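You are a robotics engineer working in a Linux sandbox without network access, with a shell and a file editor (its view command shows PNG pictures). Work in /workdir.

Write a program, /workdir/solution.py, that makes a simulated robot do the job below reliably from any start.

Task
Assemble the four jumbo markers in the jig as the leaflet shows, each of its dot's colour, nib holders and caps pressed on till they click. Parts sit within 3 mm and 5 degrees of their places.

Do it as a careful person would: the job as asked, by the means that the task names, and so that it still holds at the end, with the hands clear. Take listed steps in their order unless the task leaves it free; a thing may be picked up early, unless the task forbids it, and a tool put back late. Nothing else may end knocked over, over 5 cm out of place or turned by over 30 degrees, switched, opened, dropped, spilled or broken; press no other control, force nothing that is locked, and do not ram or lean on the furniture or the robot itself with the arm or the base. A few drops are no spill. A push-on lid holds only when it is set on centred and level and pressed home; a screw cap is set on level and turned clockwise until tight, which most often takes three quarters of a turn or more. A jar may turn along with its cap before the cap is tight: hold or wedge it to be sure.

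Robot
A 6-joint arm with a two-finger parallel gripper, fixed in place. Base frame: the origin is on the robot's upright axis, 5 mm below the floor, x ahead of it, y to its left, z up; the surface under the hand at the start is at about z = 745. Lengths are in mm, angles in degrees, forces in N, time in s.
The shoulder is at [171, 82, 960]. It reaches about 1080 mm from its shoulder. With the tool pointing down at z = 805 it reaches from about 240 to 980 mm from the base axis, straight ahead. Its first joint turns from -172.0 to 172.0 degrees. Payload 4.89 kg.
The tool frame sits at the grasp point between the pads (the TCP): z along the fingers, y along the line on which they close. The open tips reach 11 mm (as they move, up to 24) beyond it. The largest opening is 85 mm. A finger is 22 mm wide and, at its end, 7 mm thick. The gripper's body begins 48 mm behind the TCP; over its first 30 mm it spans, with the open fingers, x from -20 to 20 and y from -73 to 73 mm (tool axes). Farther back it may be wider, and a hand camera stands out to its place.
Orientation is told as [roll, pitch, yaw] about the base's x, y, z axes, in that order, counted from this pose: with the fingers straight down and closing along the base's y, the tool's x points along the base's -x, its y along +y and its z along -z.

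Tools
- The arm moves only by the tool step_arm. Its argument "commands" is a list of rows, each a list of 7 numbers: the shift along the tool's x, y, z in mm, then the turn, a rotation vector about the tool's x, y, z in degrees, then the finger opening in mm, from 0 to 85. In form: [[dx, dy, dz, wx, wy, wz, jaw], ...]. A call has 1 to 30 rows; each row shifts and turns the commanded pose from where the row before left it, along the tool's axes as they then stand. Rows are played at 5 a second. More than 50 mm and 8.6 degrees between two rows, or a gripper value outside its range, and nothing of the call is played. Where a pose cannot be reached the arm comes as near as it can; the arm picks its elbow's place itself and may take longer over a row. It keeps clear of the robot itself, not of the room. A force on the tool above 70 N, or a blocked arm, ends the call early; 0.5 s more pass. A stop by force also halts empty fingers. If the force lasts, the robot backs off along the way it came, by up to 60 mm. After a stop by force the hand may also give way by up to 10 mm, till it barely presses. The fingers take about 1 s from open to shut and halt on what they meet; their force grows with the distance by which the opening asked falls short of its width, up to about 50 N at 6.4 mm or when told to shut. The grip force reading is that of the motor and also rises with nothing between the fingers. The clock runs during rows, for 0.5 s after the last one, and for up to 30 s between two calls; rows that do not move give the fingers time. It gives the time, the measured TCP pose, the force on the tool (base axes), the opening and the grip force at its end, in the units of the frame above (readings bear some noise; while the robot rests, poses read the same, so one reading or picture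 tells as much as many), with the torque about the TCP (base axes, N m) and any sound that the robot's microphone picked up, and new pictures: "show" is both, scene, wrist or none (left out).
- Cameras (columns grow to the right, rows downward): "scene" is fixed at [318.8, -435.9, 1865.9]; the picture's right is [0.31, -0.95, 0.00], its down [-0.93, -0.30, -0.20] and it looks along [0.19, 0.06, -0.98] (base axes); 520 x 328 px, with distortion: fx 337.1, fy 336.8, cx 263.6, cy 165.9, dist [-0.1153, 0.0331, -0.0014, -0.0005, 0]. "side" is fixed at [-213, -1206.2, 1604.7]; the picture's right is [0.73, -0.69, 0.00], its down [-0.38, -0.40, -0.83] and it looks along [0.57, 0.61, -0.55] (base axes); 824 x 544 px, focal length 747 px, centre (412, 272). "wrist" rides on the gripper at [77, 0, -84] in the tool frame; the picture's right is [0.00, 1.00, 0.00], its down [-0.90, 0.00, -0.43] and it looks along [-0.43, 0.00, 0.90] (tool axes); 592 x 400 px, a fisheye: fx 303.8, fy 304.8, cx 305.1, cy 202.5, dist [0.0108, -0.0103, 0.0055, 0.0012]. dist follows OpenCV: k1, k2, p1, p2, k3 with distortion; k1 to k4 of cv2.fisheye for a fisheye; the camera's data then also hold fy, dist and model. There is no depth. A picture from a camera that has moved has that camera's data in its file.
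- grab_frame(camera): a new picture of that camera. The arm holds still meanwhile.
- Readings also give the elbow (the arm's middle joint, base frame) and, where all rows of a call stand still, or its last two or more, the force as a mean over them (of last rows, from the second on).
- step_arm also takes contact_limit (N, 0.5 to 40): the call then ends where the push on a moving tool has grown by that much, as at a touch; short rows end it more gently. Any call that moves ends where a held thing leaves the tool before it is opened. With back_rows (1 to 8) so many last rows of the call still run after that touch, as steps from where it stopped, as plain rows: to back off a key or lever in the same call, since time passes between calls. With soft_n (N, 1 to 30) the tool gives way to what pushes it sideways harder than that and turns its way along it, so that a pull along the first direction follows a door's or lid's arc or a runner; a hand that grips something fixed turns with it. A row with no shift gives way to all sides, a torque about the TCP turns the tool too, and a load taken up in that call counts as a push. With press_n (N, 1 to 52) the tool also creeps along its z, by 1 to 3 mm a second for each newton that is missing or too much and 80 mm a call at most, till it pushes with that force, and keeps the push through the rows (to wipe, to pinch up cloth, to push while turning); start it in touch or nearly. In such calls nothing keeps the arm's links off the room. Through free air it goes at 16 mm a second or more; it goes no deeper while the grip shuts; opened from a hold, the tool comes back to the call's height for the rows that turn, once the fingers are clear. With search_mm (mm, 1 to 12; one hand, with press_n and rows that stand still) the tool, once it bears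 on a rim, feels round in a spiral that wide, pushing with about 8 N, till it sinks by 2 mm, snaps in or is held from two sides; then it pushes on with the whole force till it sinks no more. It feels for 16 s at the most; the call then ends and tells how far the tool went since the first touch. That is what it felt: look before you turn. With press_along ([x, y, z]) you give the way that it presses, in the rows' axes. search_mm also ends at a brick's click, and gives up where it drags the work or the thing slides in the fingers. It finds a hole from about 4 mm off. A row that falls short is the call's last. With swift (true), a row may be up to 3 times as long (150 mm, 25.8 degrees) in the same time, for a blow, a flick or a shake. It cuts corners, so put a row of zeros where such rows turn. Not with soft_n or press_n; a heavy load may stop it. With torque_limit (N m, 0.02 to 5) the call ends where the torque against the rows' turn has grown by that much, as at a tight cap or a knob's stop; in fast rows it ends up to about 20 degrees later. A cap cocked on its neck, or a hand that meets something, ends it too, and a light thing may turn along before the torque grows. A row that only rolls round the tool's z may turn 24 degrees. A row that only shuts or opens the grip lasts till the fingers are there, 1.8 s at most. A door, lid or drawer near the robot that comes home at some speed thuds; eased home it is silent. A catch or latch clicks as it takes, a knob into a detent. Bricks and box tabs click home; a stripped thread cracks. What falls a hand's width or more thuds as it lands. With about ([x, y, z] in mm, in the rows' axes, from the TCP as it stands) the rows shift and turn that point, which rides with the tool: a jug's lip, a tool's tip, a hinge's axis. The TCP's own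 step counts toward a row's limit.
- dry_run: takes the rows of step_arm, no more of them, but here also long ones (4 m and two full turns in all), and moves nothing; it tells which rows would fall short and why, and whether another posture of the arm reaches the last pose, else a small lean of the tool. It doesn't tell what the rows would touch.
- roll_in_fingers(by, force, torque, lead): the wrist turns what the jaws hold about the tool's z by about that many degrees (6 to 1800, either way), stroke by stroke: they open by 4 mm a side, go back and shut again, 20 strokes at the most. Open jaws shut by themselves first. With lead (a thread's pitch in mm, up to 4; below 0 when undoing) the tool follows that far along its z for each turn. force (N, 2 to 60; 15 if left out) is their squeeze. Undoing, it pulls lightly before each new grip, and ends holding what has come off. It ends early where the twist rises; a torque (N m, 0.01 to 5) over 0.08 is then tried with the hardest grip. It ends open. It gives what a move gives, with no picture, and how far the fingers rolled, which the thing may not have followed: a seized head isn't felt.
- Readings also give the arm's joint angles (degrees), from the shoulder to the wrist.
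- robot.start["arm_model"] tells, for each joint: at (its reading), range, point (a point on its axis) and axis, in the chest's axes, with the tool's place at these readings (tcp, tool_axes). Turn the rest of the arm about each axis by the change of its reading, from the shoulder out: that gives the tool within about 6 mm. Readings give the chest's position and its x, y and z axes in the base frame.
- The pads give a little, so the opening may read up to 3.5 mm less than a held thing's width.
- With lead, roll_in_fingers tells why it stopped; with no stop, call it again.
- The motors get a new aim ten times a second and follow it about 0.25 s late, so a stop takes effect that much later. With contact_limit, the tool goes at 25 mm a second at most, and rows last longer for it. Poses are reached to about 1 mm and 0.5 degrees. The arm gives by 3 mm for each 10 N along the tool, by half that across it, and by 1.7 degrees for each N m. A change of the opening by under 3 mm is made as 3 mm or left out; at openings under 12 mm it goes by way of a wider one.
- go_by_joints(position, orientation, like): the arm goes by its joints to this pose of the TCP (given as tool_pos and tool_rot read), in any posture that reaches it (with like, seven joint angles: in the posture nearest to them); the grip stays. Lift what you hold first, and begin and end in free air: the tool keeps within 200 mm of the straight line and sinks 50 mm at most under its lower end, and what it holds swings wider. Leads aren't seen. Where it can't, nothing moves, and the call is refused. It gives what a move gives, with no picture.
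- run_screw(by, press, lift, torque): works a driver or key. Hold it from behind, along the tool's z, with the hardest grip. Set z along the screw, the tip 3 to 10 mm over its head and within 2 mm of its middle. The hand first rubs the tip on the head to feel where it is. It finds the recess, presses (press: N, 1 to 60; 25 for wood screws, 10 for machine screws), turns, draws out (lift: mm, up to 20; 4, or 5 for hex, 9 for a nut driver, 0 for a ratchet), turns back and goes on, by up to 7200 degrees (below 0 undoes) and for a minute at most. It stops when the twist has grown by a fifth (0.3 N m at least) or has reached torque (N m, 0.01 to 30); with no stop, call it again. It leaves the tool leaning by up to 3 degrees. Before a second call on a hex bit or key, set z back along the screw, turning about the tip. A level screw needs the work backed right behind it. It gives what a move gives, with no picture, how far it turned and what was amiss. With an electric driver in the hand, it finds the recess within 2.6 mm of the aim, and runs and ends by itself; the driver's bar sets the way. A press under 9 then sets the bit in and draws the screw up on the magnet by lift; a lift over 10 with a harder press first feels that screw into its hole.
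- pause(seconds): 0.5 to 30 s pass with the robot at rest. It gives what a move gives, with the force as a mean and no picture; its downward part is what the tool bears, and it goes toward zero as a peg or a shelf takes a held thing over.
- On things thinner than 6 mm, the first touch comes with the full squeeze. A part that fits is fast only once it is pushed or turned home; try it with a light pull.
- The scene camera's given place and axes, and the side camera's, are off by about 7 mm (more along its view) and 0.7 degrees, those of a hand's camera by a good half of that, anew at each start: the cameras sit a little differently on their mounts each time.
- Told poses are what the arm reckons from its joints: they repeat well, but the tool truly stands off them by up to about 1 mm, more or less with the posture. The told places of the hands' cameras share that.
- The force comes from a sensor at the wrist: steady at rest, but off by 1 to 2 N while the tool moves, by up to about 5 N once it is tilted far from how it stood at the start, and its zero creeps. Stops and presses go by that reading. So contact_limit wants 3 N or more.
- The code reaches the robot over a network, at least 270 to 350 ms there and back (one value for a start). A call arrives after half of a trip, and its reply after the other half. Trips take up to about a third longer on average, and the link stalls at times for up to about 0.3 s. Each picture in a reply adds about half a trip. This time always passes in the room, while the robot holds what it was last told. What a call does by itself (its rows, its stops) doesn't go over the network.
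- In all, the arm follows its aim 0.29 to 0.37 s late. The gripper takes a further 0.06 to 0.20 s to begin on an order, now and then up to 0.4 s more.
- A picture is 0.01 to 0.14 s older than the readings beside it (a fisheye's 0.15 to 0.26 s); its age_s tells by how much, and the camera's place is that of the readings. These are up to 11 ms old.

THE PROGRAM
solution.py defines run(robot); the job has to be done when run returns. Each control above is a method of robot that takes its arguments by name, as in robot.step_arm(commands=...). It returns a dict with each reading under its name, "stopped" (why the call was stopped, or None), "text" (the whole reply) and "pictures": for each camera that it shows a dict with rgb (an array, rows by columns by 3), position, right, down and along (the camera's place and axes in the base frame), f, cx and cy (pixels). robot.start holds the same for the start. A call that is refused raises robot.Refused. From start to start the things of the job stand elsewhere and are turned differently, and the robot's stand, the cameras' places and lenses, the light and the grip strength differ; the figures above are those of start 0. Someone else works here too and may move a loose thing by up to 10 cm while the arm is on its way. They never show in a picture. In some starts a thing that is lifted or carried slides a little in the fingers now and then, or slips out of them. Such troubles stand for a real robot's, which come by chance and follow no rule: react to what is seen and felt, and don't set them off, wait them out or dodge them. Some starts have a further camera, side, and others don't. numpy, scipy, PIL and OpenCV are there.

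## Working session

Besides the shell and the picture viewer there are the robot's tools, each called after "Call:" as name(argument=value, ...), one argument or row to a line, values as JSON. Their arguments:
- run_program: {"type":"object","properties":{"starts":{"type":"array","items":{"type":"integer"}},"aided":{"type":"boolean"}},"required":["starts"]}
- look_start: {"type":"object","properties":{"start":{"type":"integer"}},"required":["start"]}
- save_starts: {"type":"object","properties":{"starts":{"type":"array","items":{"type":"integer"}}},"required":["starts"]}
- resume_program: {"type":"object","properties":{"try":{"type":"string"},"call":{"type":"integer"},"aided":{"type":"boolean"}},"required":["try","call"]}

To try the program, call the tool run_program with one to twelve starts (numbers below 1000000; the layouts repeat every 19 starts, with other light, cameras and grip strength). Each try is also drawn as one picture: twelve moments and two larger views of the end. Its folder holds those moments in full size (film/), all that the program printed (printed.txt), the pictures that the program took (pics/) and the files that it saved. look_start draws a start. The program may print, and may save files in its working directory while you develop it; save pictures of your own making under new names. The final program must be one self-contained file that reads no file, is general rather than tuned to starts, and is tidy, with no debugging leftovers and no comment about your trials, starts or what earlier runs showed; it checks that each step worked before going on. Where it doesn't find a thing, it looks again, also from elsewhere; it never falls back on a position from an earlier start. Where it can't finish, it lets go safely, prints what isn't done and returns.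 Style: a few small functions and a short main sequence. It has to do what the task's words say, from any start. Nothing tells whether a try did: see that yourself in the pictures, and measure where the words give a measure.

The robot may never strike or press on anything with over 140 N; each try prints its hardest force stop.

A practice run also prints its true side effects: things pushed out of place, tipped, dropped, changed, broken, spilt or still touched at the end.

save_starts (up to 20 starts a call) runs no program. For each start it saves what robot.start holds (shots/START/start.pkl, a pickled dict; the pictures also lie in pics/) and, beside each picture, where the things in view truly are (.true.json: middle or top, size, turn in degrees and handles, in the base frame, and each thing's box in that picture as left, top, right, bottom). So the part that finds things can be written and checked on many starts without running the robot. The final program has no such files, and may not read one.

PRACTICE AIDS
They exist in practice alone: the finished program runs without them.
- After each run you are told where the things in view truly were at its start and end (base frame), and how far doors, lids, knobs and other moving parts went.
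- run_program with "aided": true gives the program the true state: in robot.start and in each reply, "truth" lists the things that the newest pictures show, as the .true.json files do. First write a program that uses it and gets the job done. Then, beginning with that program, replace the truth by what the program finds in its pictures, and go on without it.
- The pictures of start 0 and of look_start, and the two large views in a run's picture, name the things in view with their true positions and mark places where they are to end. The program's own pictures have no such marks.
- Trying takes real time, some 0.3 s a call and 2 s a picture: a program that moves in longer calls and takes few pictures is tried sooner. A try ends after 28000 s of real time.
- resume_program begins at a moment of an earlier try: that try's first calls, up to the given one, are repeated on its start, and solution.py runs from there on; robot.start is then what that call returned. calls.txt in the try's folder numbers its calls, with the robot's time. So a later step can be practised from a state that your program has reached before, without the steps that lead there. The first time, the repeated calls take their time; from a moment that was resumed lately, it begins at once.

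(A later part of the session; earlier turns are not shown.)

Call:
run_program(
  starts=[1,2,3,4,6,7,9,15],
  aided=true,
)

```text
start 1: the program ran to its end; ended at 1030 s after 452 calls; force stops 0; side effects: none; picture: runs/012_start1/film.png
truly, at the start (base frame, mm): marker barrel middle [177.0, 641.0, 778.0], turned -144.0 degrees; ink core middle [157.0, 750.0, 786.0], turned -45.0 degrees; marker barrel middle [457.0, 689.0, 778.0], turned 53.0 degrees; ink core middle [232.0, 675.0, 786.0], turned -45.0 degrees; marker barrel middle [52.0, 895.0, 778.0], turned -46.0 degrees; ink core middle [119.0, 788.0, 786.0], turned -45.0 degrees; marker barrel middle [365.0, 690.0, 778.0], turned 145.0 degrees; ink core middle [194.0, 713.0, 786.0], turned -45.0 degrees; nib holder middle [524.0, 428.0, 748.0], turned -155.0 degrees; jumbo cap middle [601.0, 226.0, 747.0], turned 11.0 degrees; nib holder middle [560.0, 560.0, 748.0], turned -105.0 degrees; jumbo cap middle [633.0, 347.0, 747.0], turned -133.0 degrees; nib holder middle [470.0, 610.0, 748.0], turned -136.0 degrees; jumbo cap middle [446.0, 331.0, 747.0], turned -92.0 degrees; nib holder middle [598.0, 396.0, 748.0], turned -144.0 degrees; jumbo cap middle [790.0, 429.0, 747.0], turned -25.0 degrees
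truly, at the end (base frame, mm): marker barrel middle [352.0, 576.0, 784.0], turned -124.0 degrees; ink core middle [352.0, 576.0, 791.0], turned -73.0 degrees; marker barrel middle [391.0, 539.0, 784.0], turned 77.0 degrees; ink core middle [391.0, 539.0, 791.0], turned -71.0 degrees; marker barrel middle [428.0, 501.0, 784.0], turned -36.0 degrees; ink core middle [428.0, 500.0, 791.0], turned -75.0 degrees; marker barrel middle [466.0, 464.0, 784.0], turned 124.0 degrees; ink core middle [466.0, 464.0, 791.0], turned -75.0 degrees; nib holder middle [352.0, 576.0, 843.0], turned -22.0 degrees; jumbo cap middle [352.0, 576.0, 859.0], turned -120.0 degrees; nib holder middle [390.0, 539.0, 843.0], turned -130.0 degrees; jumbo cap middle [390.0, 539.0, 859.0], turned -74.0 degrees; nib holder middle [428.0, 501.0, 843.0], turned -144.0 degrees; jumbo cap middle [428.0, 501.0, 859.0], turned -130.0 degrees; nib holder middle [466.0, 464.0, 843.0], turned -139.0 degrees; jumbo cap middle [466.0, 464.0, 859.0], turned -151.0 degrees

start 2: the program ran to its end; ended at 252 s after 98 calls; force stops 0; side effects: none; picture: runs/012_start2/film.png
truly, at the start (base frame, mm): marker barrel middle [724.0, 143.0, 784.0], turned -47.0 degrees; ink core middle [653.0, 380.0, 792.0], turned -95.0 degrees; marker barrel middle [590.0, 462.0, 784.0], turned 84.0 degrees; ink core middle [645.0, 272.0, 792.0], turned -95.0 degrees; marker barrel middle [478.0, 61.0, 784.0], turned 164.0 degrees; ink core middle [658.0, 434.0, 792.0], turned -95.0 degrees; marker barrel middle [802.0, 460.0, 784.0], turned 35.0 degrees; ink core middle [649.0, 326.0, 792.0], turned -95.0 degrees; nib holder middle [773.0, -325.0, 753.0], turned 151.0 degrees; jumbo cap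 middle [764.0, -451.0, 753.0], turned 26.0 degrees; nib holder middle [653.0, -218.0, 753.0], turned -35.0 degrees; jumbo cap middle [478.0, -177.0, 753.0], turned 178.0 degrees; nib holder middle [710.0, 68.0, 753.0], turned 170.0 degrees; jumbo cap middle [468.0, -312.0, 753.0], turned 149.0 degrees; nib holder middle [630.0, -127.0, 753.0], turned 25.0 degrees; jumbo cap middle [553.0, 31.0, 753.0], turned 149.0 degrees
truly, at the end (base frame, mm): marker barrel middle [724.0, 143.0, 784.0], turned -47.0 degrees; ink core middle [653.0, 380.0, 792.0], turned -95.0 degrees; marker barrel middle [590.0, 462.0, 784.0], turned 84.0 degrees; ink core middle [645.0, 272.0, 792.0], turned -95.0 degrees; marker barrel middle [478.0, 61.0, 784.0], turned 164.0 degrees; ink core middle [658.0, 434.0, 792.0], turned -95.0 degrees; marker barrel middle [802.0, 460.0, 784.0], turned 35.0 degrees; ink core middle [649.0, 326.0, 792.0], turned -95.0 degrees; nib holder middle [773.0, -325.0, 753.0], turned 151.0 degrees; jumbo cap middle [764.0, -451.0, 753.0], turned 26.0 degrees; nib holder middle [653.0, -218.0, 753.0], turned -35.0 degrees; jumbo cap middle [478.0, -177.0, 753.0], turned 178.0 degrees; nib holder middle [783.0, 17.0, 752.0], turned -168.0 degrees; jumbo cap middle [468.0, -312.0, 753.0], turned 149.0 degrees; nib holder middle [630.0, -127.0, 753.0], turned 25.0 degrees; jumbo cap middle [553.0, 31.0, 753.0], turned 149.0 degrees
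Traceback (most recent call last):
  File "solution.py", line 1022, in travel
    way = find_way(scene, arm.aim, goal, spheres, without)
  File "solution.py", line 901, in find_way
    raise Trouble("there is no free way")
<run_path>.Trouble: there is no free way

start 3: the program ran to its end; ended at 1636 s after 599 calls; force stops 0; side effects: none; picture: runs/012_start3/film.png
truly, at the start (base frame, mm): marker barrel middle [744.0, -14.0, 793.0], turned -161.0 degrees; ink core middle [611.0, 208.0, 801.0], turned -86.0 degrees; marker barrel middle [724.0, 54.0, 793.0], turned -22.0 degrees; ink core middle [619.0, 98.0, 801.0], turned -86.0 degrees; marker barrel middle [785.0, -188.0, 793.0], turned 161.0 degrees; ink core middle [607.0, 263.0, 801.0], turned -86.0 degrees; marker barrel middle [686.0, 352.0, 761.0], turned 139.0 degrees; ink core middle [615.0, 153.0, 801.0], turned -86.0 degrees; nib holder middle [453.0, -175.0, 761.0], turned -25.0 degrees; jumbo cap middle [703.0, -300.0, 760.0], turned -5.0 degrees; nib holder middle [764.0, -112.0, 761.0], turned -78.0 degrees; jumbo cap middle [730.0, -191.0, 760.0], turned -156.0 degrees; nib holder middle [582.0, -169.0, 761.0], turned -34.0 degrees; jumbo cap middle [593.0, -430.0, 760.0], turned 130.0 degrees; nib holder middle [486.0, -521.0, 761.0], turned 18.0 degrees; jumbo cap middle [592.0, -364.0, 760.0], turned -42.0 degrees
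truly, at the end (base frame, mm): marker barrel middle [646.0, -50.0, 799.0], turned -135.0 degrees; ink core middle [646.0, -49.0, 806.0], turned -71.0 degrees; marker barrel middle [651.0, -105.0, 799.0], turned -39.0 degrees; ink core middle [651.0, -105.0, 806.0], turned -88.0 degrees; marker barrel middle [655.0, -160.0, 799.0], turned -179.0 degrees; ink core middle [655.0, -160.0, 806.0], turned -88.0 degrees; marker barrel middle [659.0, -216.0, 799.0], turned 158.0 degrees; ink core middle [659.0, -215.0, 806.0], turned -82.0 degrees; nib holder middle [646.0, -46.0, 865.0], turned -153.0 degrees; jumbo cap middle [513.0, -203.0, 760.0], turned -154.0 degrees; nib holder middle [647.0, -104.0, 865.0], turned -156.0 degrees; jumbo cap middle [494.0, -2.0, 760.0], turned 88.0 degrees; nib holder middle [655.0, -160.0, 866.0], turned 95.0 degrees; jumbo cap middle [465.0, -410.0, 760.0], turned -129.0 degrees; nib holder middle [657.0, -212.0, 865.0], turned -150.0 degrees; jumbo cap middle [539.0, -317.0, 760.0], turned 59.0 degrees

start 4: the program ran to its end; ended at 977 s after 415 calls; force stops 0; side effects: none; picture: runs/012_start4/film.png
truly, at the start (base frame, mm): marker barrel middle [747.0, -43.0, 776.0], turned 126.0 degrees; ink core middle [578.0, 10.0, 784.0], turned -94.0 degrees; marker barrel middle [518.0, -145.0, 776.0], turned -19.0 degrees; ink core middle [571.0, -94.0, 784.0], turned -94.0 degrees; marker barrel middle [635.0, 148.0, 746.0], turned 170.0 degrees; ink core middle [581.0, 62.0, 784.0], turned -94.0 degrees; marker barrel middle [486.0, -366.0, 776.0], turned -48.0 degrees; ink core middle [574.0, -42.0, 784.0], turned -94.0 degrees; nib holder middle [591.0, -527.0, 746.0], turned 93.0 degrees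; jumbo cap middle [415.0, -390.0, 745.0], turned 143.0 degrees; nib holder middle [701.0, -363.0, 746.0], turned -122.0 degrees; jumbo cap middle [654.0, -427.0, 745.0], turned 41.0 degrees; nib holder middle [642.0, -499.0, 746.0], turned 82.0 degrees; jumbo cap middle [511.0, -629.0, 745.0], turned 86.0 degrees; nib holder middle [631.0, -325.0, 746.0], turned -175.0 degrees; jumbo cap middle [508.0, -530.0, 745.0], turned 68.0 degrees
truly, at the end (base frame, mm): marker barrel middle [574.0, -253.0, 781.0], turned 128.0 degrees; ink core middle [573.0, -253.0, 788.0], turned -106.0 degrees; marker barrel middle [570.0, -305.0, 781.0], turned -51.0 degrees; ink core middle [570.0, -305.0, 788.0], turned -98.0 degrees; marker barrel middle [552.0, -161.0, 746.0], turned -82.0 degrees; ink core middle [567.0, -357.0, 784.0], turned -140.0 degrees; marker barrel middle [563.0, -409.0, 781.0], turned -49.0 degrees; ink core middle [564.0, -409.0, 788.0], turned -141.0 degrees; nib holder middle [573.0, -253.0, 839.0], turned 176.0 degrees; jumbo cap middle [573.0, -253.0, 856.0], turned 166.0 degrees; nib holder middle [570.0, -305.0, 839.0], turned 170.0 degrees; jumbo cap middle [570.0, -305.0, 855.0], turned 168.0 degrees; nib holder middle [611.0, -340.0, 744.0], turned 171.0 degrees; jumbo cap middle [565.0, -357.0, 848.0], turned 159.0 degrees; nib holder middle [563.0, -409.0, 839.0], turned 175.0 degrees; jumbo cap middle [563.0, -409.0, 855.0], turned 169.0 degrees

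start 6: the program ran to its end; ended at 475 s after 206 calls; force stops 0; side effects: none; picture: runs/012_start6/film.png
truly, at the start (base frame, mm): marker barrel middle [932.0, 41.0, 784.0], turned -145.0 degrees; ink core middle [958.0, -8.0, 793.0], turned -133.0 degrees; marker barrel middle [799.0, -146.0, 784.0], turned -92.0 degrees; ink core middle [881.0, -90.0, 793.0], turned -133.0 degrees; marker barrel middle [987.0, -179.0, 784.0], turned 166.0 degrees; ink core middle [996.0, 33.0, 793.0], turned -133.0 degrees; marker barrel middle [756.0, -174.0, 784.0], turned -127.0 degrees; ink core middle [920.0, -49.0, 793.0], turned -133.0 degrees; nib holder middle [503.0, -367.0, 752.0], turned 164.0 degrees; jumbo cap middle [700.0, -399.0, 752.0], turned 35.0 degrees; nib holder middle [628.0, -660.0, 752.0], turned 126.0 degrees; jumbo cap middle [511.0, -461.0, 752.0], turned 171.0 degrees; nib holder middle [418.0, -419.0, 752.0], turned 38.0 degrees; jumbo cap middle [590.0, -298.0, 752.0], turned 14.0 degrees; nib holder middle [376.0, -593.0, 752.0], turned 17.0 degrees; jumbo cap middle [488.0, -715.0, 752.0], turned 173.0 degrees
truly, at the end (base frame, mm): marker barrel middle [793.0, -208.0, 790.0], turned -134.0 degrees; ink core middle [958.0, -8.0, 793.0], turned -133.0 degrees; marker barrel middle [754.0, -249.0, 790.0], turned -99.0 degrees; ink core middle [754.0, -249.0, 798.0], turned -153.0 degrees; marker barrel middle [716.0, -290.0, 790.0], turned -164.0 degrees; ink core middle [996.0, 33.0, 793.0], turned -133.0 degrees; marker barrel middle [679.0, -331.0, 790.0], turned -146.0 degrees; ink core middle [678.0, -331.0, 798.0], turned -158.0 degrees; nib holder middle [503.0, -367.0, 752.0], turned 164.0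 degrees; jumbo cap middle [700.0, -399.0, 752.0], turned 35.0 degrees; nib holder middle [323.0, -372.0, 752.0], turned 39.0 degrees; jumbo cap middle [511.0, -461.0, 752.0], turned 171.0 degrees; nib holder middle [418.0, -419.0, 752.0], turned 38.0 degrees; jumbo cap middle [590.0, -298.0, 752.0], turned 14.0 degrees; nib holder middle [376.0, -593.0, 752.0], turned 17.0 degrees; jumbo cap middle [488.0, -715.0, 752.0], turned 173.0 degrees
Traceback (most recent call last):
  File "solution.py", line 1022, in travel
    way = find_way(scene, arm.aim, goal, spheres, without)
  File "solution.py", line 901, in find_way
    raise Trouble("there is no free way")
<run_path>.Trouble: there is no free way

start 7: the program ran to its end; ended at 1153 s after 507 calls; force stops 1, the hardest at 70 N; side effects: none; picture: runs/012_start7/film.png
truly, at the start (base frame, mm): marker barrel middle [746.0, -85.0, 784.0], turned -127.0 degrees; ink core middle [645.0, 157.0, 792.0], turned -92.0 degrees; marker barrel middle [884.0, 134.0, 784.0], turned 65.0 degrees; ink core middle [642.0, 48.0, 792.0], turned -92.0 degrees; marker barrel middle [516.0, -60.0, 784.0], turned 86.0 degrees; ink core middle [647.0, 211.0, 792.0], turned -92.0 degrees; marker barrel middle [766.0, 242.0, 784.0], turned 117.0 degrees; ink core middle [643.0, 102.0, 792.0], turned -92.0 degrees; nib holder middle [684.0, -458.0, 753.0], turned 18.0 degrees; jumbo cap middle [572.0, -292.0, 753.0], turned -115.0 degrees; nib holder middle [691.0, -146.0, 753.0], turned 110.0 degrees; jumbo cap middle [739.0, -384.0, 753.0], turned -120.0 degrees; nib holder middle [783.0, -277.0, 753.0], turned -170.0 degrees; jumbo cap middle [555.0, -491.0, 753.0], turned -120.0 degrees;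 nib holder middle [728.0, -594.0, 753.0], turned 61.0 degrees; jumbo cap middle [720.0, -241.0, 753.0], turned -13.0 degrees
truly, at the end (base frame, mm): marker barrel middle [651.0, -104.0, 790.0], turned -161.0 degrees; ink core middle [652.0, -104.0, 797.0], turned -107.0 degrees; marker barrel middle [650.0, -158.0, 790.0], turned 56.0 degrees; ink core middle [649.0, -158.0, 797.0], turned -92.0 degrees; marker barrel middle [647.0, -213.0, 790.0], turned 46.0 degrees; ink core middle [648.0, -213.0, 797.0], turned -133.0 degrees; marker barrel middle [646.0, -267.0, 790.0], turned 85.0 degrees; ink core middle [646.0, -267.0, 797.0], turned -114.0 degrees; nib holder middle [651.0, -104.0, 851.0], turned 173.0 degrees; jumbo cap middle [651.0, -104.0, 868.0], turned 172.0 degrees; nib holder middle [648.0, -160.0, 851.0], turned -27.0 degrees; jumbo cap middle [647.0, -161.0, 869.0], turned 173.0 degrees; nib holder middle [647.0, -213.0, 850.0], turned 160.0 degrees; jumbo cap middle [647.0, -213.0, 866.0], turned 161.0 degrees; nib holder middle [646.0, -267.0, 850.0], turned 170.0 degrees; jumbo cap middle [646.0, -267.0, 868.0], turned 174.0 degrees

start 9: the program ran to its end; ended at 949 s after 403 calls; force stops 0; side effects: none; picture: runs/012_start9/film.png
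truly, at the start (base frame, mm): marker barrel middle [582.0, -210.0, 792.0], turned 156.0 degrees; ink core middle [579.0, -323.0, 801.0], turned -129.0 degrees; marker barrel middle [480.0, -380.0, 792.0], turned 179.0 degrees; ink core middle [511.0, -407.0, 801.0], turned -129.0 degrees; marker barrel middle [732.0, -428.0, 792.0], turned 170.0 degrees; ink core middle [613.0, -281.0, 801.0], turned -129.0 degrees; marker barrel middle [468.0, -609.0, 792.0], turned -174.0 degrees; ink core middle [545.0, -365.0, 801.0], turned -129.0 degrees; nib holder middle [215.0, -769.0, 762.0], turned -169.0 degrees; jumbo cap middle [279.0, -630.0, 761.0], turned 68.0 degrees; nib holder middle [316.0, -567.0, 762.0], turned -161.0 degrees; jumbo cap middle [203.0, -987.0, 761.0], turned 9.0 degrees; nib holder middle [278.0, -479.0, 762.0], turned 140.0 degrees; jumbo cap middle [339.0, -750.0, 761.0], turned -33.0 degrees; nib holder middle [258.0, -910.0, 762.0], turned 33.0 degrees; jumbo cap middle [142.0, -704.0, 761.0], turned -46.0 degrees
truly, at the end (base frame, mm): marker barrel middle [427.0, -535.0, 798.0], turned 125.0 degrees; ink core middle [427.0, -535.0, 805.0], turned -155.0 degrees; marker barrel middle [393.0, -577.0, 798.0], turned 128.0 degrees; ink core middle [392.0, -577.0, 805.0], turned -153.0 degrees; marker barrel middle [358.0, -619.0, 798.0], turned 140.0 degrees; ink core middle [359.0, -619.0, 805.0], turned -164.0 degrees; marker barrel middle [325.0, -661.0, 798.0], turned 147.0 degrees; ink core middle [325.0, -661.0, 805.0], turned -161.0 degrees; nib holder middle [427.0, -535.0, 858.0], turned 130.0 degrees; jumbo cap middle [279.0, -630.0, 761.0], turned 68.0 degrees; nib holder middle [392.0, -577.0, 858.0], turned 51.0 degrees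; jumbo cap middle [21.0, -646.0, 761.0], turned -177.0 degrees; nib holder middle [358.0, -619.0, 858.0], turned 131.0 degrees; jumbo cap middle [358.0, -619.0, 874.0], turned 130.0 degrees; nib holder middle [326.0, -661.0, 860.0], turned 118.0 degrees; jumbo cap middle [326.0, -661.0, 876.0], turned 130.0 degrees

start 15: the program ran to its end; ended at 1254 s after 480 calls; force stops 0; side effects: none; picture: runs/012_start15/film.png
truly, at the start (base frame, mm): marker barrel middle [502.0, -148.0, 792.0], turned 35.0 degrees; ink core middle [569.0, 77.0, 800.0], turned -88.0 degrees; marker barrel middle [604.0, -111.0, 779.0], turned 60.0 degrees; ink core middle [572.0, -29.0, 800.0], turned -88.0 degrees; marker barrel middle [682.0, -190.0, 792.0], turned 73.0 degrees; ink core middle [567.0, 130.0, 800.0], turned -88.0 degrees; marker barrel middle [604.0, 192.0, 792.0], turned 107.0 degrees; ink core middle [570.0, 24.0, 800.0], turned -88.0 degrees; nib holder middle [438.0, -376.0, 762.0], turned 152.0 degrees; jumbo cap middle [676.0, -401.0, 761.0], turned 63.0 degrees; nib holder middle [617.0, -612.0, 762.0], turned 175.0 degrees; jumbo cap middle [761.0, -477.0, 761.0], turned 165.0 degrees; nib holder middle [616.0, -704.0, 762.0], turned 83.0 degrees; jumbo cap middle [737.0, -364.0, 761.0], turned -163.0 degrees; nib holder middle [530.0, -279.0, 762.0], turned 132.0 degrees; jumbo cap middle [486.0, -460.0, 761.0], turned 132.0 degrees
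truly, at the end (base frame, mm): marker barrel middle [590.0, -184.0, 798.0], turned 12.0 degrees; ink core middle [590.0, -184.0, 805.0], turned -90.0 degrees; marker barrel middle [592.0, -238.0, 798.0], turned -179.0 degrees; ink core middle [592.0, -238.0, 805.0], turned -100.0 degrees; marker barrel middle [594.0, -291.0, 798.0], turned 50.0 degrees; ink core middle [593.0, -291.0, 805.0], turned -136.0 degrees; marker barrel middle [595.0, -344.0, 798.0], turned 66.0 degrees; ink core middle [595.0, -343.0, 805.0], turned -108.0 degrees; nib holder middle [592.0, -183.0, 862.0], turned -170.0 degrees; jumbo cap middle [433.0, -347.0, 761.0], turned 50.0 degrees; nib holder middle [588.0, -236.0, 863.0], turned -175.0 degrees; jumbo cap middle [375.0, -509.0, 761.0], turned -142.0 degrees; nib holder middle [590.0, -289.0, 862.0], turned 175.0 degrees; jumbo cap middle [446.0, -187.0, 761.0], turned -110.0 degrees; nib holder middle [530.0, -279.0, 762.0], turned 132.0 degrees; jumbo cap middle [595.0, -344.0, 859.0], turned -175.0 degrees
```

```bash
cd /workdir; for s in 2 6; do echo "=== $s"; grep -v hover runs/012_start$s/log.txt | sed 's/stopped in row.*/STOP/' | cut -c1-170 | tail -50; done
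```

```text
=== 2
there is no free way
#80 t213 FIT green ink core
there is no free way
#81 t215 FIT red ink core
there is no free way
#82 t217 FIT green nib holder
there is no free way
#83 t219 FIT blue nib holder
there is no free way
#84 t222 FIT red nib holder
there is no free way
#85 t224 FIT black nib holder
there is no free way
#86 t227 FIT green nib holder
there is no free way
#87 t229 FIT blue nib holder
there is no free way
#88 t232 FIT red nib holder
there is no free way
#89 t233 FIT black nib holder
there is no free way
#90 t234 FIT blue cap
there is no free way
#91 t237 FIT black cap
there is no free way
#92 t239 FIT green cap
there is no free way
#93 t242 FIT red cap
there is no free way
#94 t244 FIT blue cap
there is no free way
#95 t247 FIT black cap
there is no free way
#96 t249 FIT green cap
there is no free way
#97 t251 FIT red cap
there is no free way
Traceback (most recent call last):
  File "solution.py", line 1265, in run
    try: _run(SPY)
         ~~~~^^^^^
  File "solution.py", line 1208, in run
    travel(arm, eyes.scene, (480 * heading(yaw_of(arm.aim[0])) + UP * (eyes.scene.table + 300), pointing(yaw_of(arm.aim[0]))), 85)
    ~~~~~~^^^^^^^^^^^^^^^^^^^^^^^^^^^^^^^^^^^^^^^^^^^^^^^^^^^^^^^^^^^^^^^^^^^^^^^^^^^^^^^^^^^^^^^^^^^^^^^^^^^^^^^^^^^^^^^^^^^^^^^^
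  File "solution.py", line 1022, in travel
    way = find_way(scene, arm.aim, goal, spheres, without)
  File "solution.py", line 901, in find_way
    raise Trouble("there is no free way")
<run_path>.Trouble: there is no free way
END calls 98 pics 26 clock 252.3 real 268 cpu 90
=== 6
there is no free way
#188 t431 FIT black ink core
there is no free way
#189 t433 FIT red ink core
there is no free way
#190 t435 FIT blue nib holder
there is no free way
#191 t438 FIT green nib holder
there is no free way
#192 t442 FIT red nib holder
there is no free way
#193 t445 FIT black nib holder
there is no free way
#194 t449 FIT blue nib holder
there is no free way
#195 t452 FIT green nib holder
there is no free way
#196 t455 FIT red nib holder
there is no free way
#197 t457 FIT black nib holder
there is no free way
#198 t459 FIT green cap
there is no free way
#199 t461 FIT blue cap
there is no free way
#200 t463 FIT black cap
there is no free way
#201 t465 FIT red cap
there is no free way
#202 t467 FIT green cap
there is no free way
#203 t470 FIT blue cap
there is no free way
#204 t472 FIT black cap
there is no free way
#205 t473 FIT red cap
there is no free way
Traceback (most recent call last):
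  File "solution.py", line 1265, in run
    try: _run(SPY)
         ~~~~^^^^^
  File "solution.py", line 1208, in run
    travel(arm, eyes.scene, (480 * heading(yaw_of(arm.aim[0])) + UP * (eyes.scene.table + 300), pointing(yaw_of(arm.aim[0]))), 85)
    ~~~~~~^^^^^^^^^^^^^^^^^^^^^^^^^^^^^^^^^^^^^^^^^^^^^^^^^^^^^^^^^^^^^^^^^^^^^^^^^^^^^^^^^^^^^^^^^^^^^^^^^^^^^^^^^^^^^^^^^^^^^^^^
  File "solution.py", line 1022, in travel
    way = find_way(scene, arm.aim, goal, spheres, without)
  File "solution.py", line 901, in find_way
    raise Trouble("there is no free way")
<run_path>.Trouble: there is no free way
END calls 206 pics 60 clock 474.7 real 401 cpu 83
```

```bash
cd /workdir && cat > lg.sh <<'E'
#!/bin/bash
# lg.sh run start [from] [n]
grep -v "$HIDE" runs/$1_start$2/log.txt | sed "s/stopped in row.*/STOP/; s/'contact_limit'/cl/; s/'press_n'/pn/; s/'search_mm'/srch/" | cut -c1-${W:-170}
E
chmod +x lg.sh; export HIDE=zzzz; ./lg.sh 012 2 | head -32; echo; ./lg.sh 012 6 | grep -n -m1 "no free way"
```

```text
#39 t76 Jig(middle=array([615.20503221,  39.74667012, 779.30970574]), yaw=np.float64(-4.623242175903303), scale=np.float64(1.0396233694671697), order=('green', 'red', 'bl
 matches {'red cap': 0.98, 'red ink core': 0.88, 'red nib holder': 0.89, 'red barrel': 0.62, 'green ink core': 0.77, 'green cap': 0.77, 'green barrel': 0.68, 'green nib h
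  #43 inspect red nib holder m0.94 at [709.9  67.6 752.9] ax [-0.98  0.18  0.  ] err [0.1 0.4 0.1] tilt 90 yaw 170.0 2 
  #43 roll red nib holder [ 6. 33. -0.]
    #47 t114 1 {cl: 4} pos [721.6, 56.7, 784.1] F [0.0, -0.1, 0.5] op 0.0   
   FORGET red nib holder
  #54 SEARCH red nib holder
there is no free way
there is no free way
there is no free way
#63 t148 FIT green barrel
there is no free way
#64 t153 FIT black barrel
there is no free way
#65 t158 FIT blue barrel
there is no free way
#66 t163 FIT red barrel
there is no free way
#67 t168 FIT green barrel
there is no free way
#68 t174 FIT black barrel
there is no free way
#69 t178 FIT blue barrel
there is no free way
#70 t181 FIT red barrel
there is no free way
there is no free way
there is no free way
there is no free way
#74 t190 FIT black ink core
there is no free way
#75 t194 FIT blue ink core

82:there is no free way
```

```bash
cd /workdir && export HIDE=hover; ./lg.sh 012 6 | sed -n 1,76p; sed -n 40,64p runs/012_start2/calls.txt | cut -c1-200
```

```text
#47 t101 Jig(middle=array([ 716.67006313, -252.58308342,  779.7305988 ]), yaw=np.float64(-43.19145353835013), scale=np.float64(1.0773986832261984), order=('green', 'red',
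 matches {'green cap': 0.94, 'green ink core': 0.72, 'green nib holder': 0.76, 'green barrel': 0.64, 'blue ink core': 0.91, 'blue cap': 0.98, 'blue nib holder': 0.89, 'bl
  #51 inspect blue nib holder m0.93 at [ 628.  -661.   752.4] ax [-0.58  0.81  0.  ] err [-0.   1.  -0.4] tilt 90 yaw 126.0 2 
  #51 take blue nib holder slant 90 w 53.9 open 67.9 cost 28
    #56 t135 1 {cl: 8} pos [628.6, -660.6, 761.9] F [0.3, 0.2, 0.0] op 68.5   
   held 54.0
  #58 lay blue nib holder [ 310. -364.  752.]
    #60 t146 1 {cl: 4} pos [320.1, -374.4, 762.2] F [0.2, 0.0, 0.3] op 54.0   
  #67 inspect blue nib holder m0.89 at [ 322.6 -372.4  752.4] ax [ 0.64 -0.76  0.  ] err [ 0.4  0.4 -0.4] tilt 90 yaw 39.0 2 
#67 t160 FIT blue barrel
  #71 inspect blue barrel m0.64 at [ 798.6 -146.7  785.1] ax [0. 0. 1.] err [ 0.4  0.7 -1.1] tilt 0 yaw -92.0 2 
  #71 take blue barrel slant 0 w 25.9 open 39.9 cost 0
    #76 t191 2 {cl: 8} pos [798.4, -146.7, 816.2] F [0.2, 0.0, 0.7] op 39.7   
   held 25.6
  #78 insert blue barrel [ 754.7 -249.9  822.6]
   #80 in hand: blue barrel m0.65 at [ 753.9 -250.6  837.4] ax [0. 0. 1.] err [ 0.1  0.6 -1.4] tilt 0 yaw -101.0 op 25.6
    #82 t202 1 {cl: 7} pos [755.0, -249.9, 822.4] F [0.0, 0.0, 0.2] op 25.6   
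  done blue barrel m0.00 at [ 754.7 -249.9  791.5] ax [0. 0. 1.] err [ 0.3  0.9 -1.5] tilt 0 yaw -99.0
#85 t206 FIT green barrel
  #90 inspect green barrel m0.61 at [ 755.5 -174.4  785.1] ax [-0. -0.  1.] err [ 0.5  0.4 -1.1] tilt 0 yaw -127.0 2 
  #90 take green barrel slant 0 w 25.9 open 39.9 cost 0
    #95 t230 2 {cl: 8} pos [755.6, -173.5, 815.0] F [0.3, -0.1, 0.7] op 39.9   
   held 26.0
  #97 insert green barrel [ 678.  -331.5  822.6]
   #99 in hand: green barrel m0.59 at [ 677.2 -331.   836.1] ax [ 0.   -0.01  1.  ] err [-0.2  0.  -0.1] tilt 0 yaw -147.0 op 26.0
    #101 t242 1 {cl: 7} pos [678.6, -331.3, 852.8] F [-0.1, 0.2, 0.1] op 26.0 STOP
    #102 t244 1 {cl: 7} pos [678.5, -331.5, 821.9] F [-0.2, 0.5, 0.0] op 26.0   
  done green barrel m0.00 at [ 678.  -331.5  791.5] ax [0. 0. 1.] err [ 1.   0.5 -1.5] tilt 0 yaw -146.0
#105 t248 FIT black barrel
  #110 inspect black barrel m0.38 at [932.   41.1 785.1] ax [-0. -0.  1.] err [-0.  -0.1 -1.1] tilt 0 yaw -145.0 2 
  #110 take black barrel slant 0 w 25.9 open 39.9 cost 0
    #115 t273 2 {cl: 8} pos [931.8, 40.7, 816.0] F [0.2, 0.2, 0.6] op 39.7   
   held 25.2
  #117 insert black barrel [ 793.  -209.   822.6]
   #119 in hand: black barrel m0.38 at [ 793.1 -209.1  836.2] ax [ 0.   -0.01  1.  ] err [-0.1  0.1 -1.2] tilt 0 yaw -135.0 op 25.2
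    #121 t286 1 {cl: 7} pos [792.8, -209.0, 822.0] F [0.2, -0.1, 2.3] op 25.2   
  done black barrel m0.00 at [ 793.  -209.   791.5] ax [0. 0. 1.] err [-0.   1.  -1.5] tilt 0 yaw -134.0
#124 t290 FIT red barrel
  #129 inspect red barrel m0.90 at [ 987.3 -179.5  785.1] ax [ 0. -0.  1.] err [-0.3  0.5 -1.1] tilt 0 yaw 166.0 2 
  #129 take red barrel slant 15 w 25.9 open 39.9 cost 0
    #134 t314 2 {cl: 8} pos [981.6, -178.8, 813.1] F [0.6, 1.0, 0.3] op 39.9   
   held 26.0
  #136 insert red barrel [ 710.9 -292.7  818.9]
   #138 in hand: red barrel m0.86 at [ 716.4 -291.   836.7] ax [-0.  0.  1.] err [-0.4 -0.  -1.7] tilt 0 yaw -164.0 op 26.0
    #140 t326 1 {cl: 7} pos [711.1, -292.7, 819.2] F [1.1, 0.6, 1.4] op 26.0   
  done red barrel m0.00 at [ 716.3 -290.7  791.5] ax [0. 0. 1.] err [-0.3  0.7 -1.5] tilt 0 yaw -164.0
#143 t330 FIT green ink core
  #148 inspect green ink core m0.66 at [919.6 -49.5 793.3] ax [-0. -0.  1.] err [ 0.4  0.5 -0.3] tilt 0 yaw -133.0 2 
  #148 take green ink core slant 0 w 15.1 open 29.1 cost 0
    #153 t357 1 {cl: 8} pos [919.2, -49.7, 850.3] F [-0.2, -0.1, 0.3] op 29.2   
   held 15.1
  #155 insert green ink core [ 678.  -331.5  855.7]
   #157 in hand: green ink core m0.67 at [ 677.5 -330.6  897.6] ax [0. 0. 1.] err [ 0.5  0.6 -0.6] tilt 0 yaw -163.0 op 15.1
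    #159 t371 2 {cl: 7} pos [678.1, -331.7, 862.4] F [0.2, 0.2, 0.5] op 15.1   
  done green ink core m0.00 at [ 678.  -331.5  798.5] ax [0. 0. 1.] err [-0.   0.5 -0.5] tilt 0 yaw -158.0
#162 t375 FIT blue ink core
  #167 inspect blue ink core m0.87 at [881.4 -90.7 793.3] ax [ 0. -0.  1.] err [-0.4  0.7 -0.3] tilt 0 yaw -133.0 2 
  #167 take blue ink core slant 0 w 15.1 open 29.1 cost 0
    #172 t399 1 {cl: 8} pos [881.7, -90.8, 850.3] F [0.1, 0.1, 0.1] op 28.8   
   held 15.1
  #174 insert blue ink core [ 754.7 -249.9  855.7]
   #176 in hand: blue ink core m0.86 at [ 754.7 -250.3  897.5] ax [0. 0. 1.] err [-0.7  0.3 -0.5] tilt 0 yaw -144.0 op 15.1
    #178 t412 2 {cl: 7} pos [755.0, -249.9, 862.6] F [0.1, 0.1, 0.3] op 15.1   
  done blue ink core m0.00 at [ 754.7 -249.9  798.5] ax [0. 0. 1.] err [-0.7  0.9 -0.5] tilt 0 yaw -153.0
#181 t416 FIT black ink core
  #186 inspect black ink core m0.67 at [957.5  -8.4 793.3] ax [-0. -0.  1.] err [ 0.5  0.4 -0.3] tilt 0 yaw -133.0 2 
  #186 take black ink core slant 15 w 15.1 open 29.1 cost 0
there is no free way
#187 t429 FIT red ink core
there is no free way
#188 t431 FIT black ink core
there is no free way
#189 t433 FIT red ink core
there is no free way
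#190 t435 FIT blue nib holder
there is no free way
40 96.8 s step_arm
41 98.7 s step_arm
42 101.8 s step_arm
43 103.0 s step_arm
44 108.5 s step_arm
45 110.8 s step_arm
46 112.0 s step_arm
47 113.8 s step_arm
48 115.0 s step_arm
49 116.7 s step_arm
50 120.8 s step_arm
51 123.1 s step_arm
52 124.2 s step_arm
53 127.3 s step_arm
54 128.4 s step_arm
55 131.5 s step_arm
56 132.6 s step_arm
57 135.2 s step_arm
58 136.3 s step_arm
59 139.8 s step_arm
60 140.9 s step_arm
61 143.4 s step_arm
62 144.7 s step_arm
63 148.4 s step_arm
64 153.3 s step_arm
```

View /workdir/runs/012_start2/film.png

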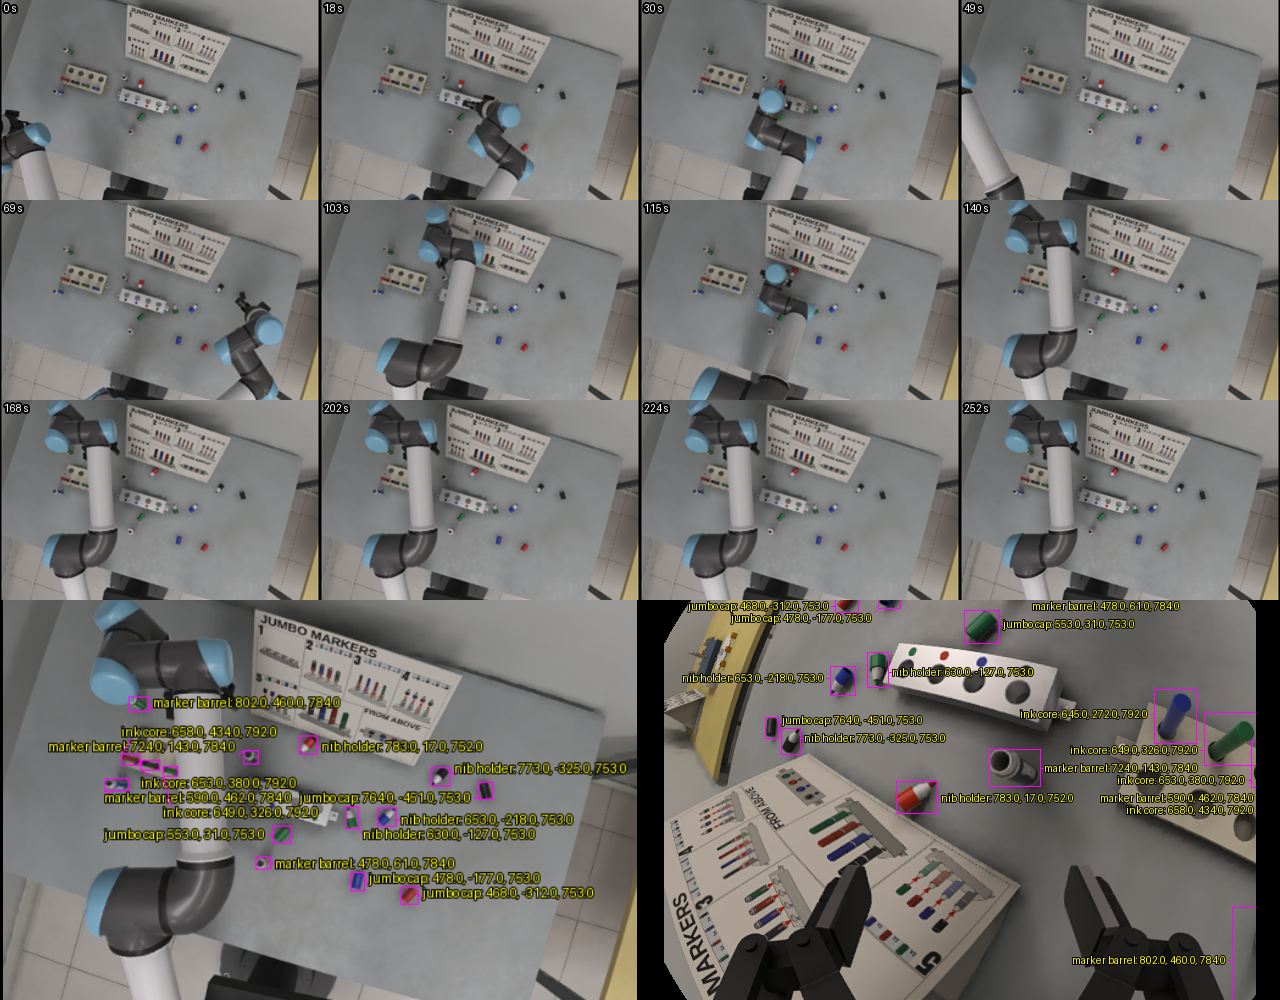

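```bash
cd /workdir && export HIDE=hover; ./lg.sh 012 3 | grep -n "FIT\|^[a-z]\|SEARCH\|FORGET\|roll\| lay" | cut -c1-100 | head -90
```

```text
9:  #58 lay red cap [ 467. -407.  760.]
14:the red nib holder isn't where it was
15:#75 t185 FIT black barrel
26:#96 t233 FIT red barrel
35:#115 t275 FIT blue barrel
44:#134 t317 FIT green barrel
45:  #134 SEARCH green barrel
46:   FORGET red nib holder
60:  #209 lay blue cap [496.  -4. 760.]
63:#218 t514 FIT blue ink core
72:#236 t556 FIT black ink core
81:#255 t599 FIT red ink core
90:#274 t641 FIT green ink core
99:#293 t683 FIT green nib holder
111:the green nib holder didn't click
112:#317 t741 FIT black nib holder
124:the black nib holder didn't click
125:#341 t798 FIT blue nib holder
137:the blue nib holder didn't click
138:#365 t856 FIT red nib holder
150:the red nib holder didn't click
151:#389 t911 FIT blue cap
163:the blue cap doesn't go in
164:  #411 lay blue cap [496.  -4. 760.]
166:#415 t1004 FIT red cap
178:the red cap doesn't go in
179:  #437 lay red cap [ 467. -407.  760.]
181:#441 t1095 FIT green cap
193:the green cap doesn't go in
194:  #463 lay green cap [ 540. -321.  760.]
196:#467 t1184 FIT black cap
208:the black cap doesn't go in
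209:  #489 lay black cap [ 511. -203.  760.]
211:#493 t1272 FIT blue cap
223:the blue cap doesn't go in
224:  #515 lay blue cap [496.  -4. 760.]
226:#519 t1362 FIT black cap
238:the black cap doesn't go in
239:  #541 lay black cap [ 511. -203.  760.]
241:#545 t1454 FIT green cap
253:the green cap doesn't go in
254:  #567 lay green cap [ 540. -321.  760.]
256:#571 t1543 FIT red cap
268:the red cap doesn't go in
269:  #593 lay red cap [ 467. -407.  760.]
```

```bash
cd /workdir && export HIDE=zzz; ./lg.sh 012 3 | sed -n '1,22p;56,76p' ; ./lg.sh 012 3 | grep -A30 "#293 t683"
```

```text
#39 t78 Jig(middle=array([ 626.52014868, -134.49600788,  787.57114943]), yaw=np.float64(4.300812971856083), scale=np.float64(1.0635307804209826), order=('green', 'red', '
 matches {'green ink core': 0.86, 'green cap': 0.76, 'green nib holder': 0.62, 'black ink core': 0.77, 'black cap': 0.83, 'black nib holder': 0.73, 'black barrel': 0.52, 
  #43 inspect green cap m0.71 at [ 590.9 -364.2  759.9] ax [ 0.74 -0.67 -0.  ] err [1.1 0.2 0.1] tilt 90 yaw -42.0 2 [0.82, None]
  #47 inspect blue cap m0.85 at [ 729.6 -190.8  759.9] ax [ 0.91  0.41 -0.  ] err [ 0.4 -0.2  0.1] tilt 90 yaw -156.0 2 [0.59, None]
  #51 inspect red cap m0.96 at [ 592.7 -430.   759.9] ax [-0.63  0.78  0.  ] err [ 0.3 -0.   0.1] tilt 90 yaw 130.0 2 [None, 0.4]
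  #51 take red cap slant 90 w 39.4 open 53.4 cost 28
   hover 1 red cap m0.95 at [ 592.5 -429.7  759.9] ax [-0.64  0.77  0.  ] err [ 0.5 -0.3  0.1] tilt 90 yaw 130.0
   hover 3 red cap m0.96 at [ 592.6 -429.9  759.9] ax [-0.63  0.77  0.  ] err [ 0.4 -0.1  0.1] tilt 90 yaw 130.0
    #56 t138 1 {cl: 8} pos [593.1, -429.3, 773.6] F [0.2, 0.3, 0.5] op 53.2   
   held 39.6
  #58 lay red cap [ 467. -407.  760.]
    #60 t150 1 {cl: 4} pos [467.2, -406.8, 773.7] F [0.1, 0.5, 2.4] op 39.6   
  #67 inspect red cap m0.96 at [ 465.8 -408.1  759.9] ax [ 0.74 -0.67  0.  ] err [1.2 0.1 0.1] tilt 90 yaw -129.0 2 [0.74, 0.45]
  #71 inspect red nib holder m0.86 at [ 580.5 -169.2  760.6] ax [ 0.82 -0.57  0.  ] err [1.5 0.2 0.4] tilt 90 yaw -34.0 2 
  #71 take red nib holder slant 90 w 24.7 open 38.7 cost 0
   hover 1 red nib holder m0.04 at [ 574.2 -180.5  760.6] ax [ 0.66 -0.75  0.  ] err [-45.2  47.5  -1.6] tilt 110 yaw 64.0
the red nib holder isn't where it was
#75 t185 FIT black barrel
  #80 inspect black barrel m0.51 at [743.7 -14.3 792.9] ax [-0. -0.  1.] err [0.3 0.3 0.1] tilt 0 yaw -161.0 2 
  #80 take black barrel slant 0 w 25.5 open 39.5 cost 0
   hover 1 black barrel m0.33 at [744.1 -14.3 792.9] ax [-0. -0.  1.] err [-0.1  0.3  0.1] tilt 0 yaw -161.0
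   hover 3 black barrel m0.45 at [743.9 -14.4 792.9] ax [-0. -0.  1.] err [0.1 0.4 0.1] tilt 0 yaw -161.0
  #179 inspect green barrel m0.69 at [685.3 351.6 761. ] ax [0.65 0.76 0.  ] err [0.7 0.4 0. ] tilt 90 yaw 139.0 2 
  #179 take green barrel slant 60 w 25.5 open 39.5 cost 2
   hover 1 green barrel m0.85 at [686.1 352.1 761. ] ax [0.65 0.76 0.  ] err [-0.1 -0.1  0. ] tilt 90 yaw 139.0
   hover 3 green barrel m0.73 at [685.8 351.9 761. ] ax [0.65 0.76 0.  ] err [0.2 0.1 0. ] tilt 90 yaw 139.0
    #184 t427 1 {cl: 8} pos [700.0, 367.6, 776.0] F [0.4, 0.1, 1.1] op 40.0   
   held 25.6
  #186 insert green barrel [ 642.9 -215.3  820.2]
   #188 in hand: green barrel m0.73 at [ 659.9 -215.5  843.5] ax [-0.  0.  1.] err [ 1.1 -0.5 -0.5] tilt 0 yaw 118.0 op 25.6
    #190 t442 1 {cl: 7} pos [643.1, -215.2, 820.1] F [0.5, 1.7, -2.4] op 25.6   
  done green barrel m0.00 at [ 658.2 -215.3  799.2] ax [0. 0. 1.] err [ 0.8  0.3 -0.2] tilt 0 yaw 118.0
  #198 inspect green cap m0.72 at [ 590.9 -364.2  759.9] ax [ 0.73 -0.68  0.  ] err [1.1 0.2 0.1] tilt 90 yaw -42.0 2 [0.8, None]
  #202 inspect blue cap m0.71 at [ 729.4 -191.2  759.9] ax [-0.91 -0.41 -0.  ] err [0.6 0.2 0.1] tilt 90 yaw -156.0 2 [None, 0.22]
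  #202 take blue cap slant 90 w 23.4 open 37.4 cost 3
   hover 1 blue cap m0.81 at [ 729.2 -190.9  759.9] ax [-0.92 -0.4   0.  ] err [ 0.8 -0.1  0.1] tilt 90 yaw -156.0
   hover 3 blue cap m0.84 at [ 729.3 -191.1  759.9] ax [-0.91 -0.41  0.  ] err [0.7 0.1 0.1] tilt 90 yaw -156.0
    #207 t486 1 {cl: 8} pos [734.5, -188.7, 774.0] F [0.0, 0.0, -0.1] op 37.7   
   held 24.4
  #209 lay blue cap [496.  -4. 760.]
    #211 t498 1 {cl: 4} pos [491.2, -3.2, 774.1] F [0.1, 0.4, -0.4] op 24.4   
  #218 inspect blue cap m0.87 at [496.4  -1.6 759.9] ax [ 1. -0.  0.] err [0.6 0.6 0.1] tilt 90 yaw 87.0 2 [0.67, 0.59]
#218 t514 FIT blue ink core
#293 t683 FIT green nib holder
  #298 inspect green nib holder m0.66 at [ 484.8 -521.1  760.6] ax [0.95 0.3  0.  ] err [1.2 0.1 0.4] tilt 90 yaw 18.0 2 
  #298 take green nib holder slant 60 w 24.7 open 38.7 cost 3
   hover 1 None
   hover 3 green nib holder m0.66 at [ 484.6 -521.2  760.6] ax [0.95 0.3  0.  ] err [1.4 0.2 0.4] tilt 90 yaw 18.0
    #303 t710 1 {cl: 8} pos [475.7, -523.9, 775.7] F [0.0, 0.0, 1.1] op 38.4   
   held 25.6
  #305 insert green nib holder [ 643.1 -212.6  850.5]
   #307 in hand: green nib holder m0.66 at [ 657.9 -216.1  894. ] ax [-0. -0.  1.] err [0.1 0.1 1. ] tilt 0 yaw 169.0 op 25.6
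    #309 t724 1 {cl: 7} pos [642.9, -212.4, 858.1] F [0.8, 1.8, -1.3] op 25.6 STOP
    #310 t726 8 {pn: 20} pos [642.7, -212.4, 854.4] F [1.0, 1.9, 19.0] op 25.6   
    #311 t729 8 {pn: 36} pos [642.4, -212.3, 842.7] F [1.3, 2.6, 25.8] op 25.6   
    #312 t732 8 {pn: 52} pos [641.5, -212.1, 808.5] F [2.2, 2.9, 32.0] op 24.8   
    #313 t734 5 {pn: 2} pos [642.3, -212.2, 809.1] F [1.2, 1.6, 2.8] op 24.8   
the green nib holder didn't click
#317 t741 FIT black nib holder
  #322 inspect black nib holder m0.76 at [ 452.2 -174.2  760.6] ax [ 0.91 -0.42  0.  ] err [ 0.8 -0.8  0.4] tilt 90 yaw -25.0 2 
  #322 take black nib holder slant 52 w 24.7 open 38.7 cost 2
   hover 1 None
   hover 3 black nib holder m0.76 at [ 452.2 -174.2  760.6] ax [ 0.91 -0.42  0.  ] err [ 0.8 -0.8  0.4] tilt 90 yaw -25.0
    #327 t767 1 {cl: 8} pos [447.0, -171.8, 775.5] F [-0.3, -0.2, 0.4] op 38.8   
   held 25.6
  #329 insert black nib holder [631.1 -49.9 854.1]
   #331 in hand: black nib holder m0.76 at [645.3 -49.7 892.9] ax [-0.  0.  1.] err [ 0.7 -0.3  1.1] tilt 0 yaw -179.0 op 25.6
    #333 t781 1 {cl: 7} pos [631.0, -49.9, 861.3] F [0.6, 1.4, -0.7] op 25.6 STOP
    #334 t784 8 {pn: 20} pos [630.7, -49.6, 857.1] F [0.7, 1.4, 21.7] op 25.6   
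    #335 t787 8 {pn: 36} pos [630.4, -50.2, 841.7] F [1.3, 1.7, 27.1] op 25.6   
    #336 t789 8 {pn: 52} pos [629.2, -49.5, 810.4] F [0.7, 4.0, 39.1] op 24.8   
    #337 t791 5 {pn: 2} pos [630.1, -49.7, 811.3] F [1.4, 1.6, 2.4] op 24.8   
the black nib holder didn't click
#341 t798 FIT blue nib holder
```

```bash
cd /workdir && export HIDE=zzz; for s in 4 7 9 15 1; do echo == $s; ./lg.sh 012 $s | grep -n "^[a-z]\|SEARCH\|FORGET\|roll\| lay" | cut -c1-100 | tr '\n' ';' | sed 's/  */ /g'; echo; done
```

```text
== 4
9: #50 lay green nib holder [ 427. -263. 745.];50:the red barrel isn't where it was;52: FORGET red barrel;53: #130 SEARCH red barrel;62:a move was cut short (STOP;64: #149 SEARCH red barrel;148:the black nib holder didn't click;163:the red nib holder didn't click;194:the red cap didn't click;
== 7
5: #47 roll blue nib holder [21. 7. -0.];15: #67 lay blue nib holder [ 503. -181. 752.];23: #83 lay blue nib holder [ 503. -181. 752.];31: #99 lay blue nib holder [ 503. -181. 752.];39: #115 lay blue nib holder [ 503. -181. 752.];47: #131 lay blue nib holder [ 503. -181. 752.];49:the blue nib holder lies where it can't be gripped;87: FORGET blue nib holder;98: #215 SEARCH blue nib holder;158:the black nib holder didn't click;173:the green nib holder didn't click;201:the blue nib holder didn't click;209: #406 lay green cap [ 503. -181. 752.];
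== 9
9: #54 lay blue cap [ 21. -646. 761.];116:the green nib holder didn't click;160:a move was cut short (None);190: #356 SEARCH black cap;194:the black cap isn't where it was;199:the black cap isn't where it was;203:a move was cut short (None);
== 15
4:the green nib holder lies where it can't be gripped;55:the green nib holder lies where it can't be gripped;115:the red nib holder didn't click;130:the blue nib holder didn't click;145:the black nib holder didn't click;148:the green nib holder lies where it can't be gripped;151:the green nib holder lies where it can't be gripped;166:the black cap doesn't go in;167: #318 lay black cap [ 431. -349. 761.];183:the red cap doesn't go in;184: #344 lay red cap [ 446. -188. 761.];200:the blue cap doesn't go in;201: #370 lay blue cap [ 375. -510. 761.];217:the green cap didn't click;232:the red cap doesn't go in;233: #422 lay red cap [ 446. -188. 761.];249:the black cap doesn't go in;250: #448 lay black cap [ 431. -349. 761.];266:the blue cap doesn't go in;267: #474 lay blue cap [ 375. -510. 761.];
== 1
7:the black nib holder isn't where it was;8: FORGET black nib holder;15: #65 lay red nib holder [293. 431. 748.];17: #69 SEARCH black nib holder;127:the red nib holder didn't click;202:a move was cut short (STOP;204: #386 SEARCH blue cap;224: #425 lay blue cap [435. 319. 747.];
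```

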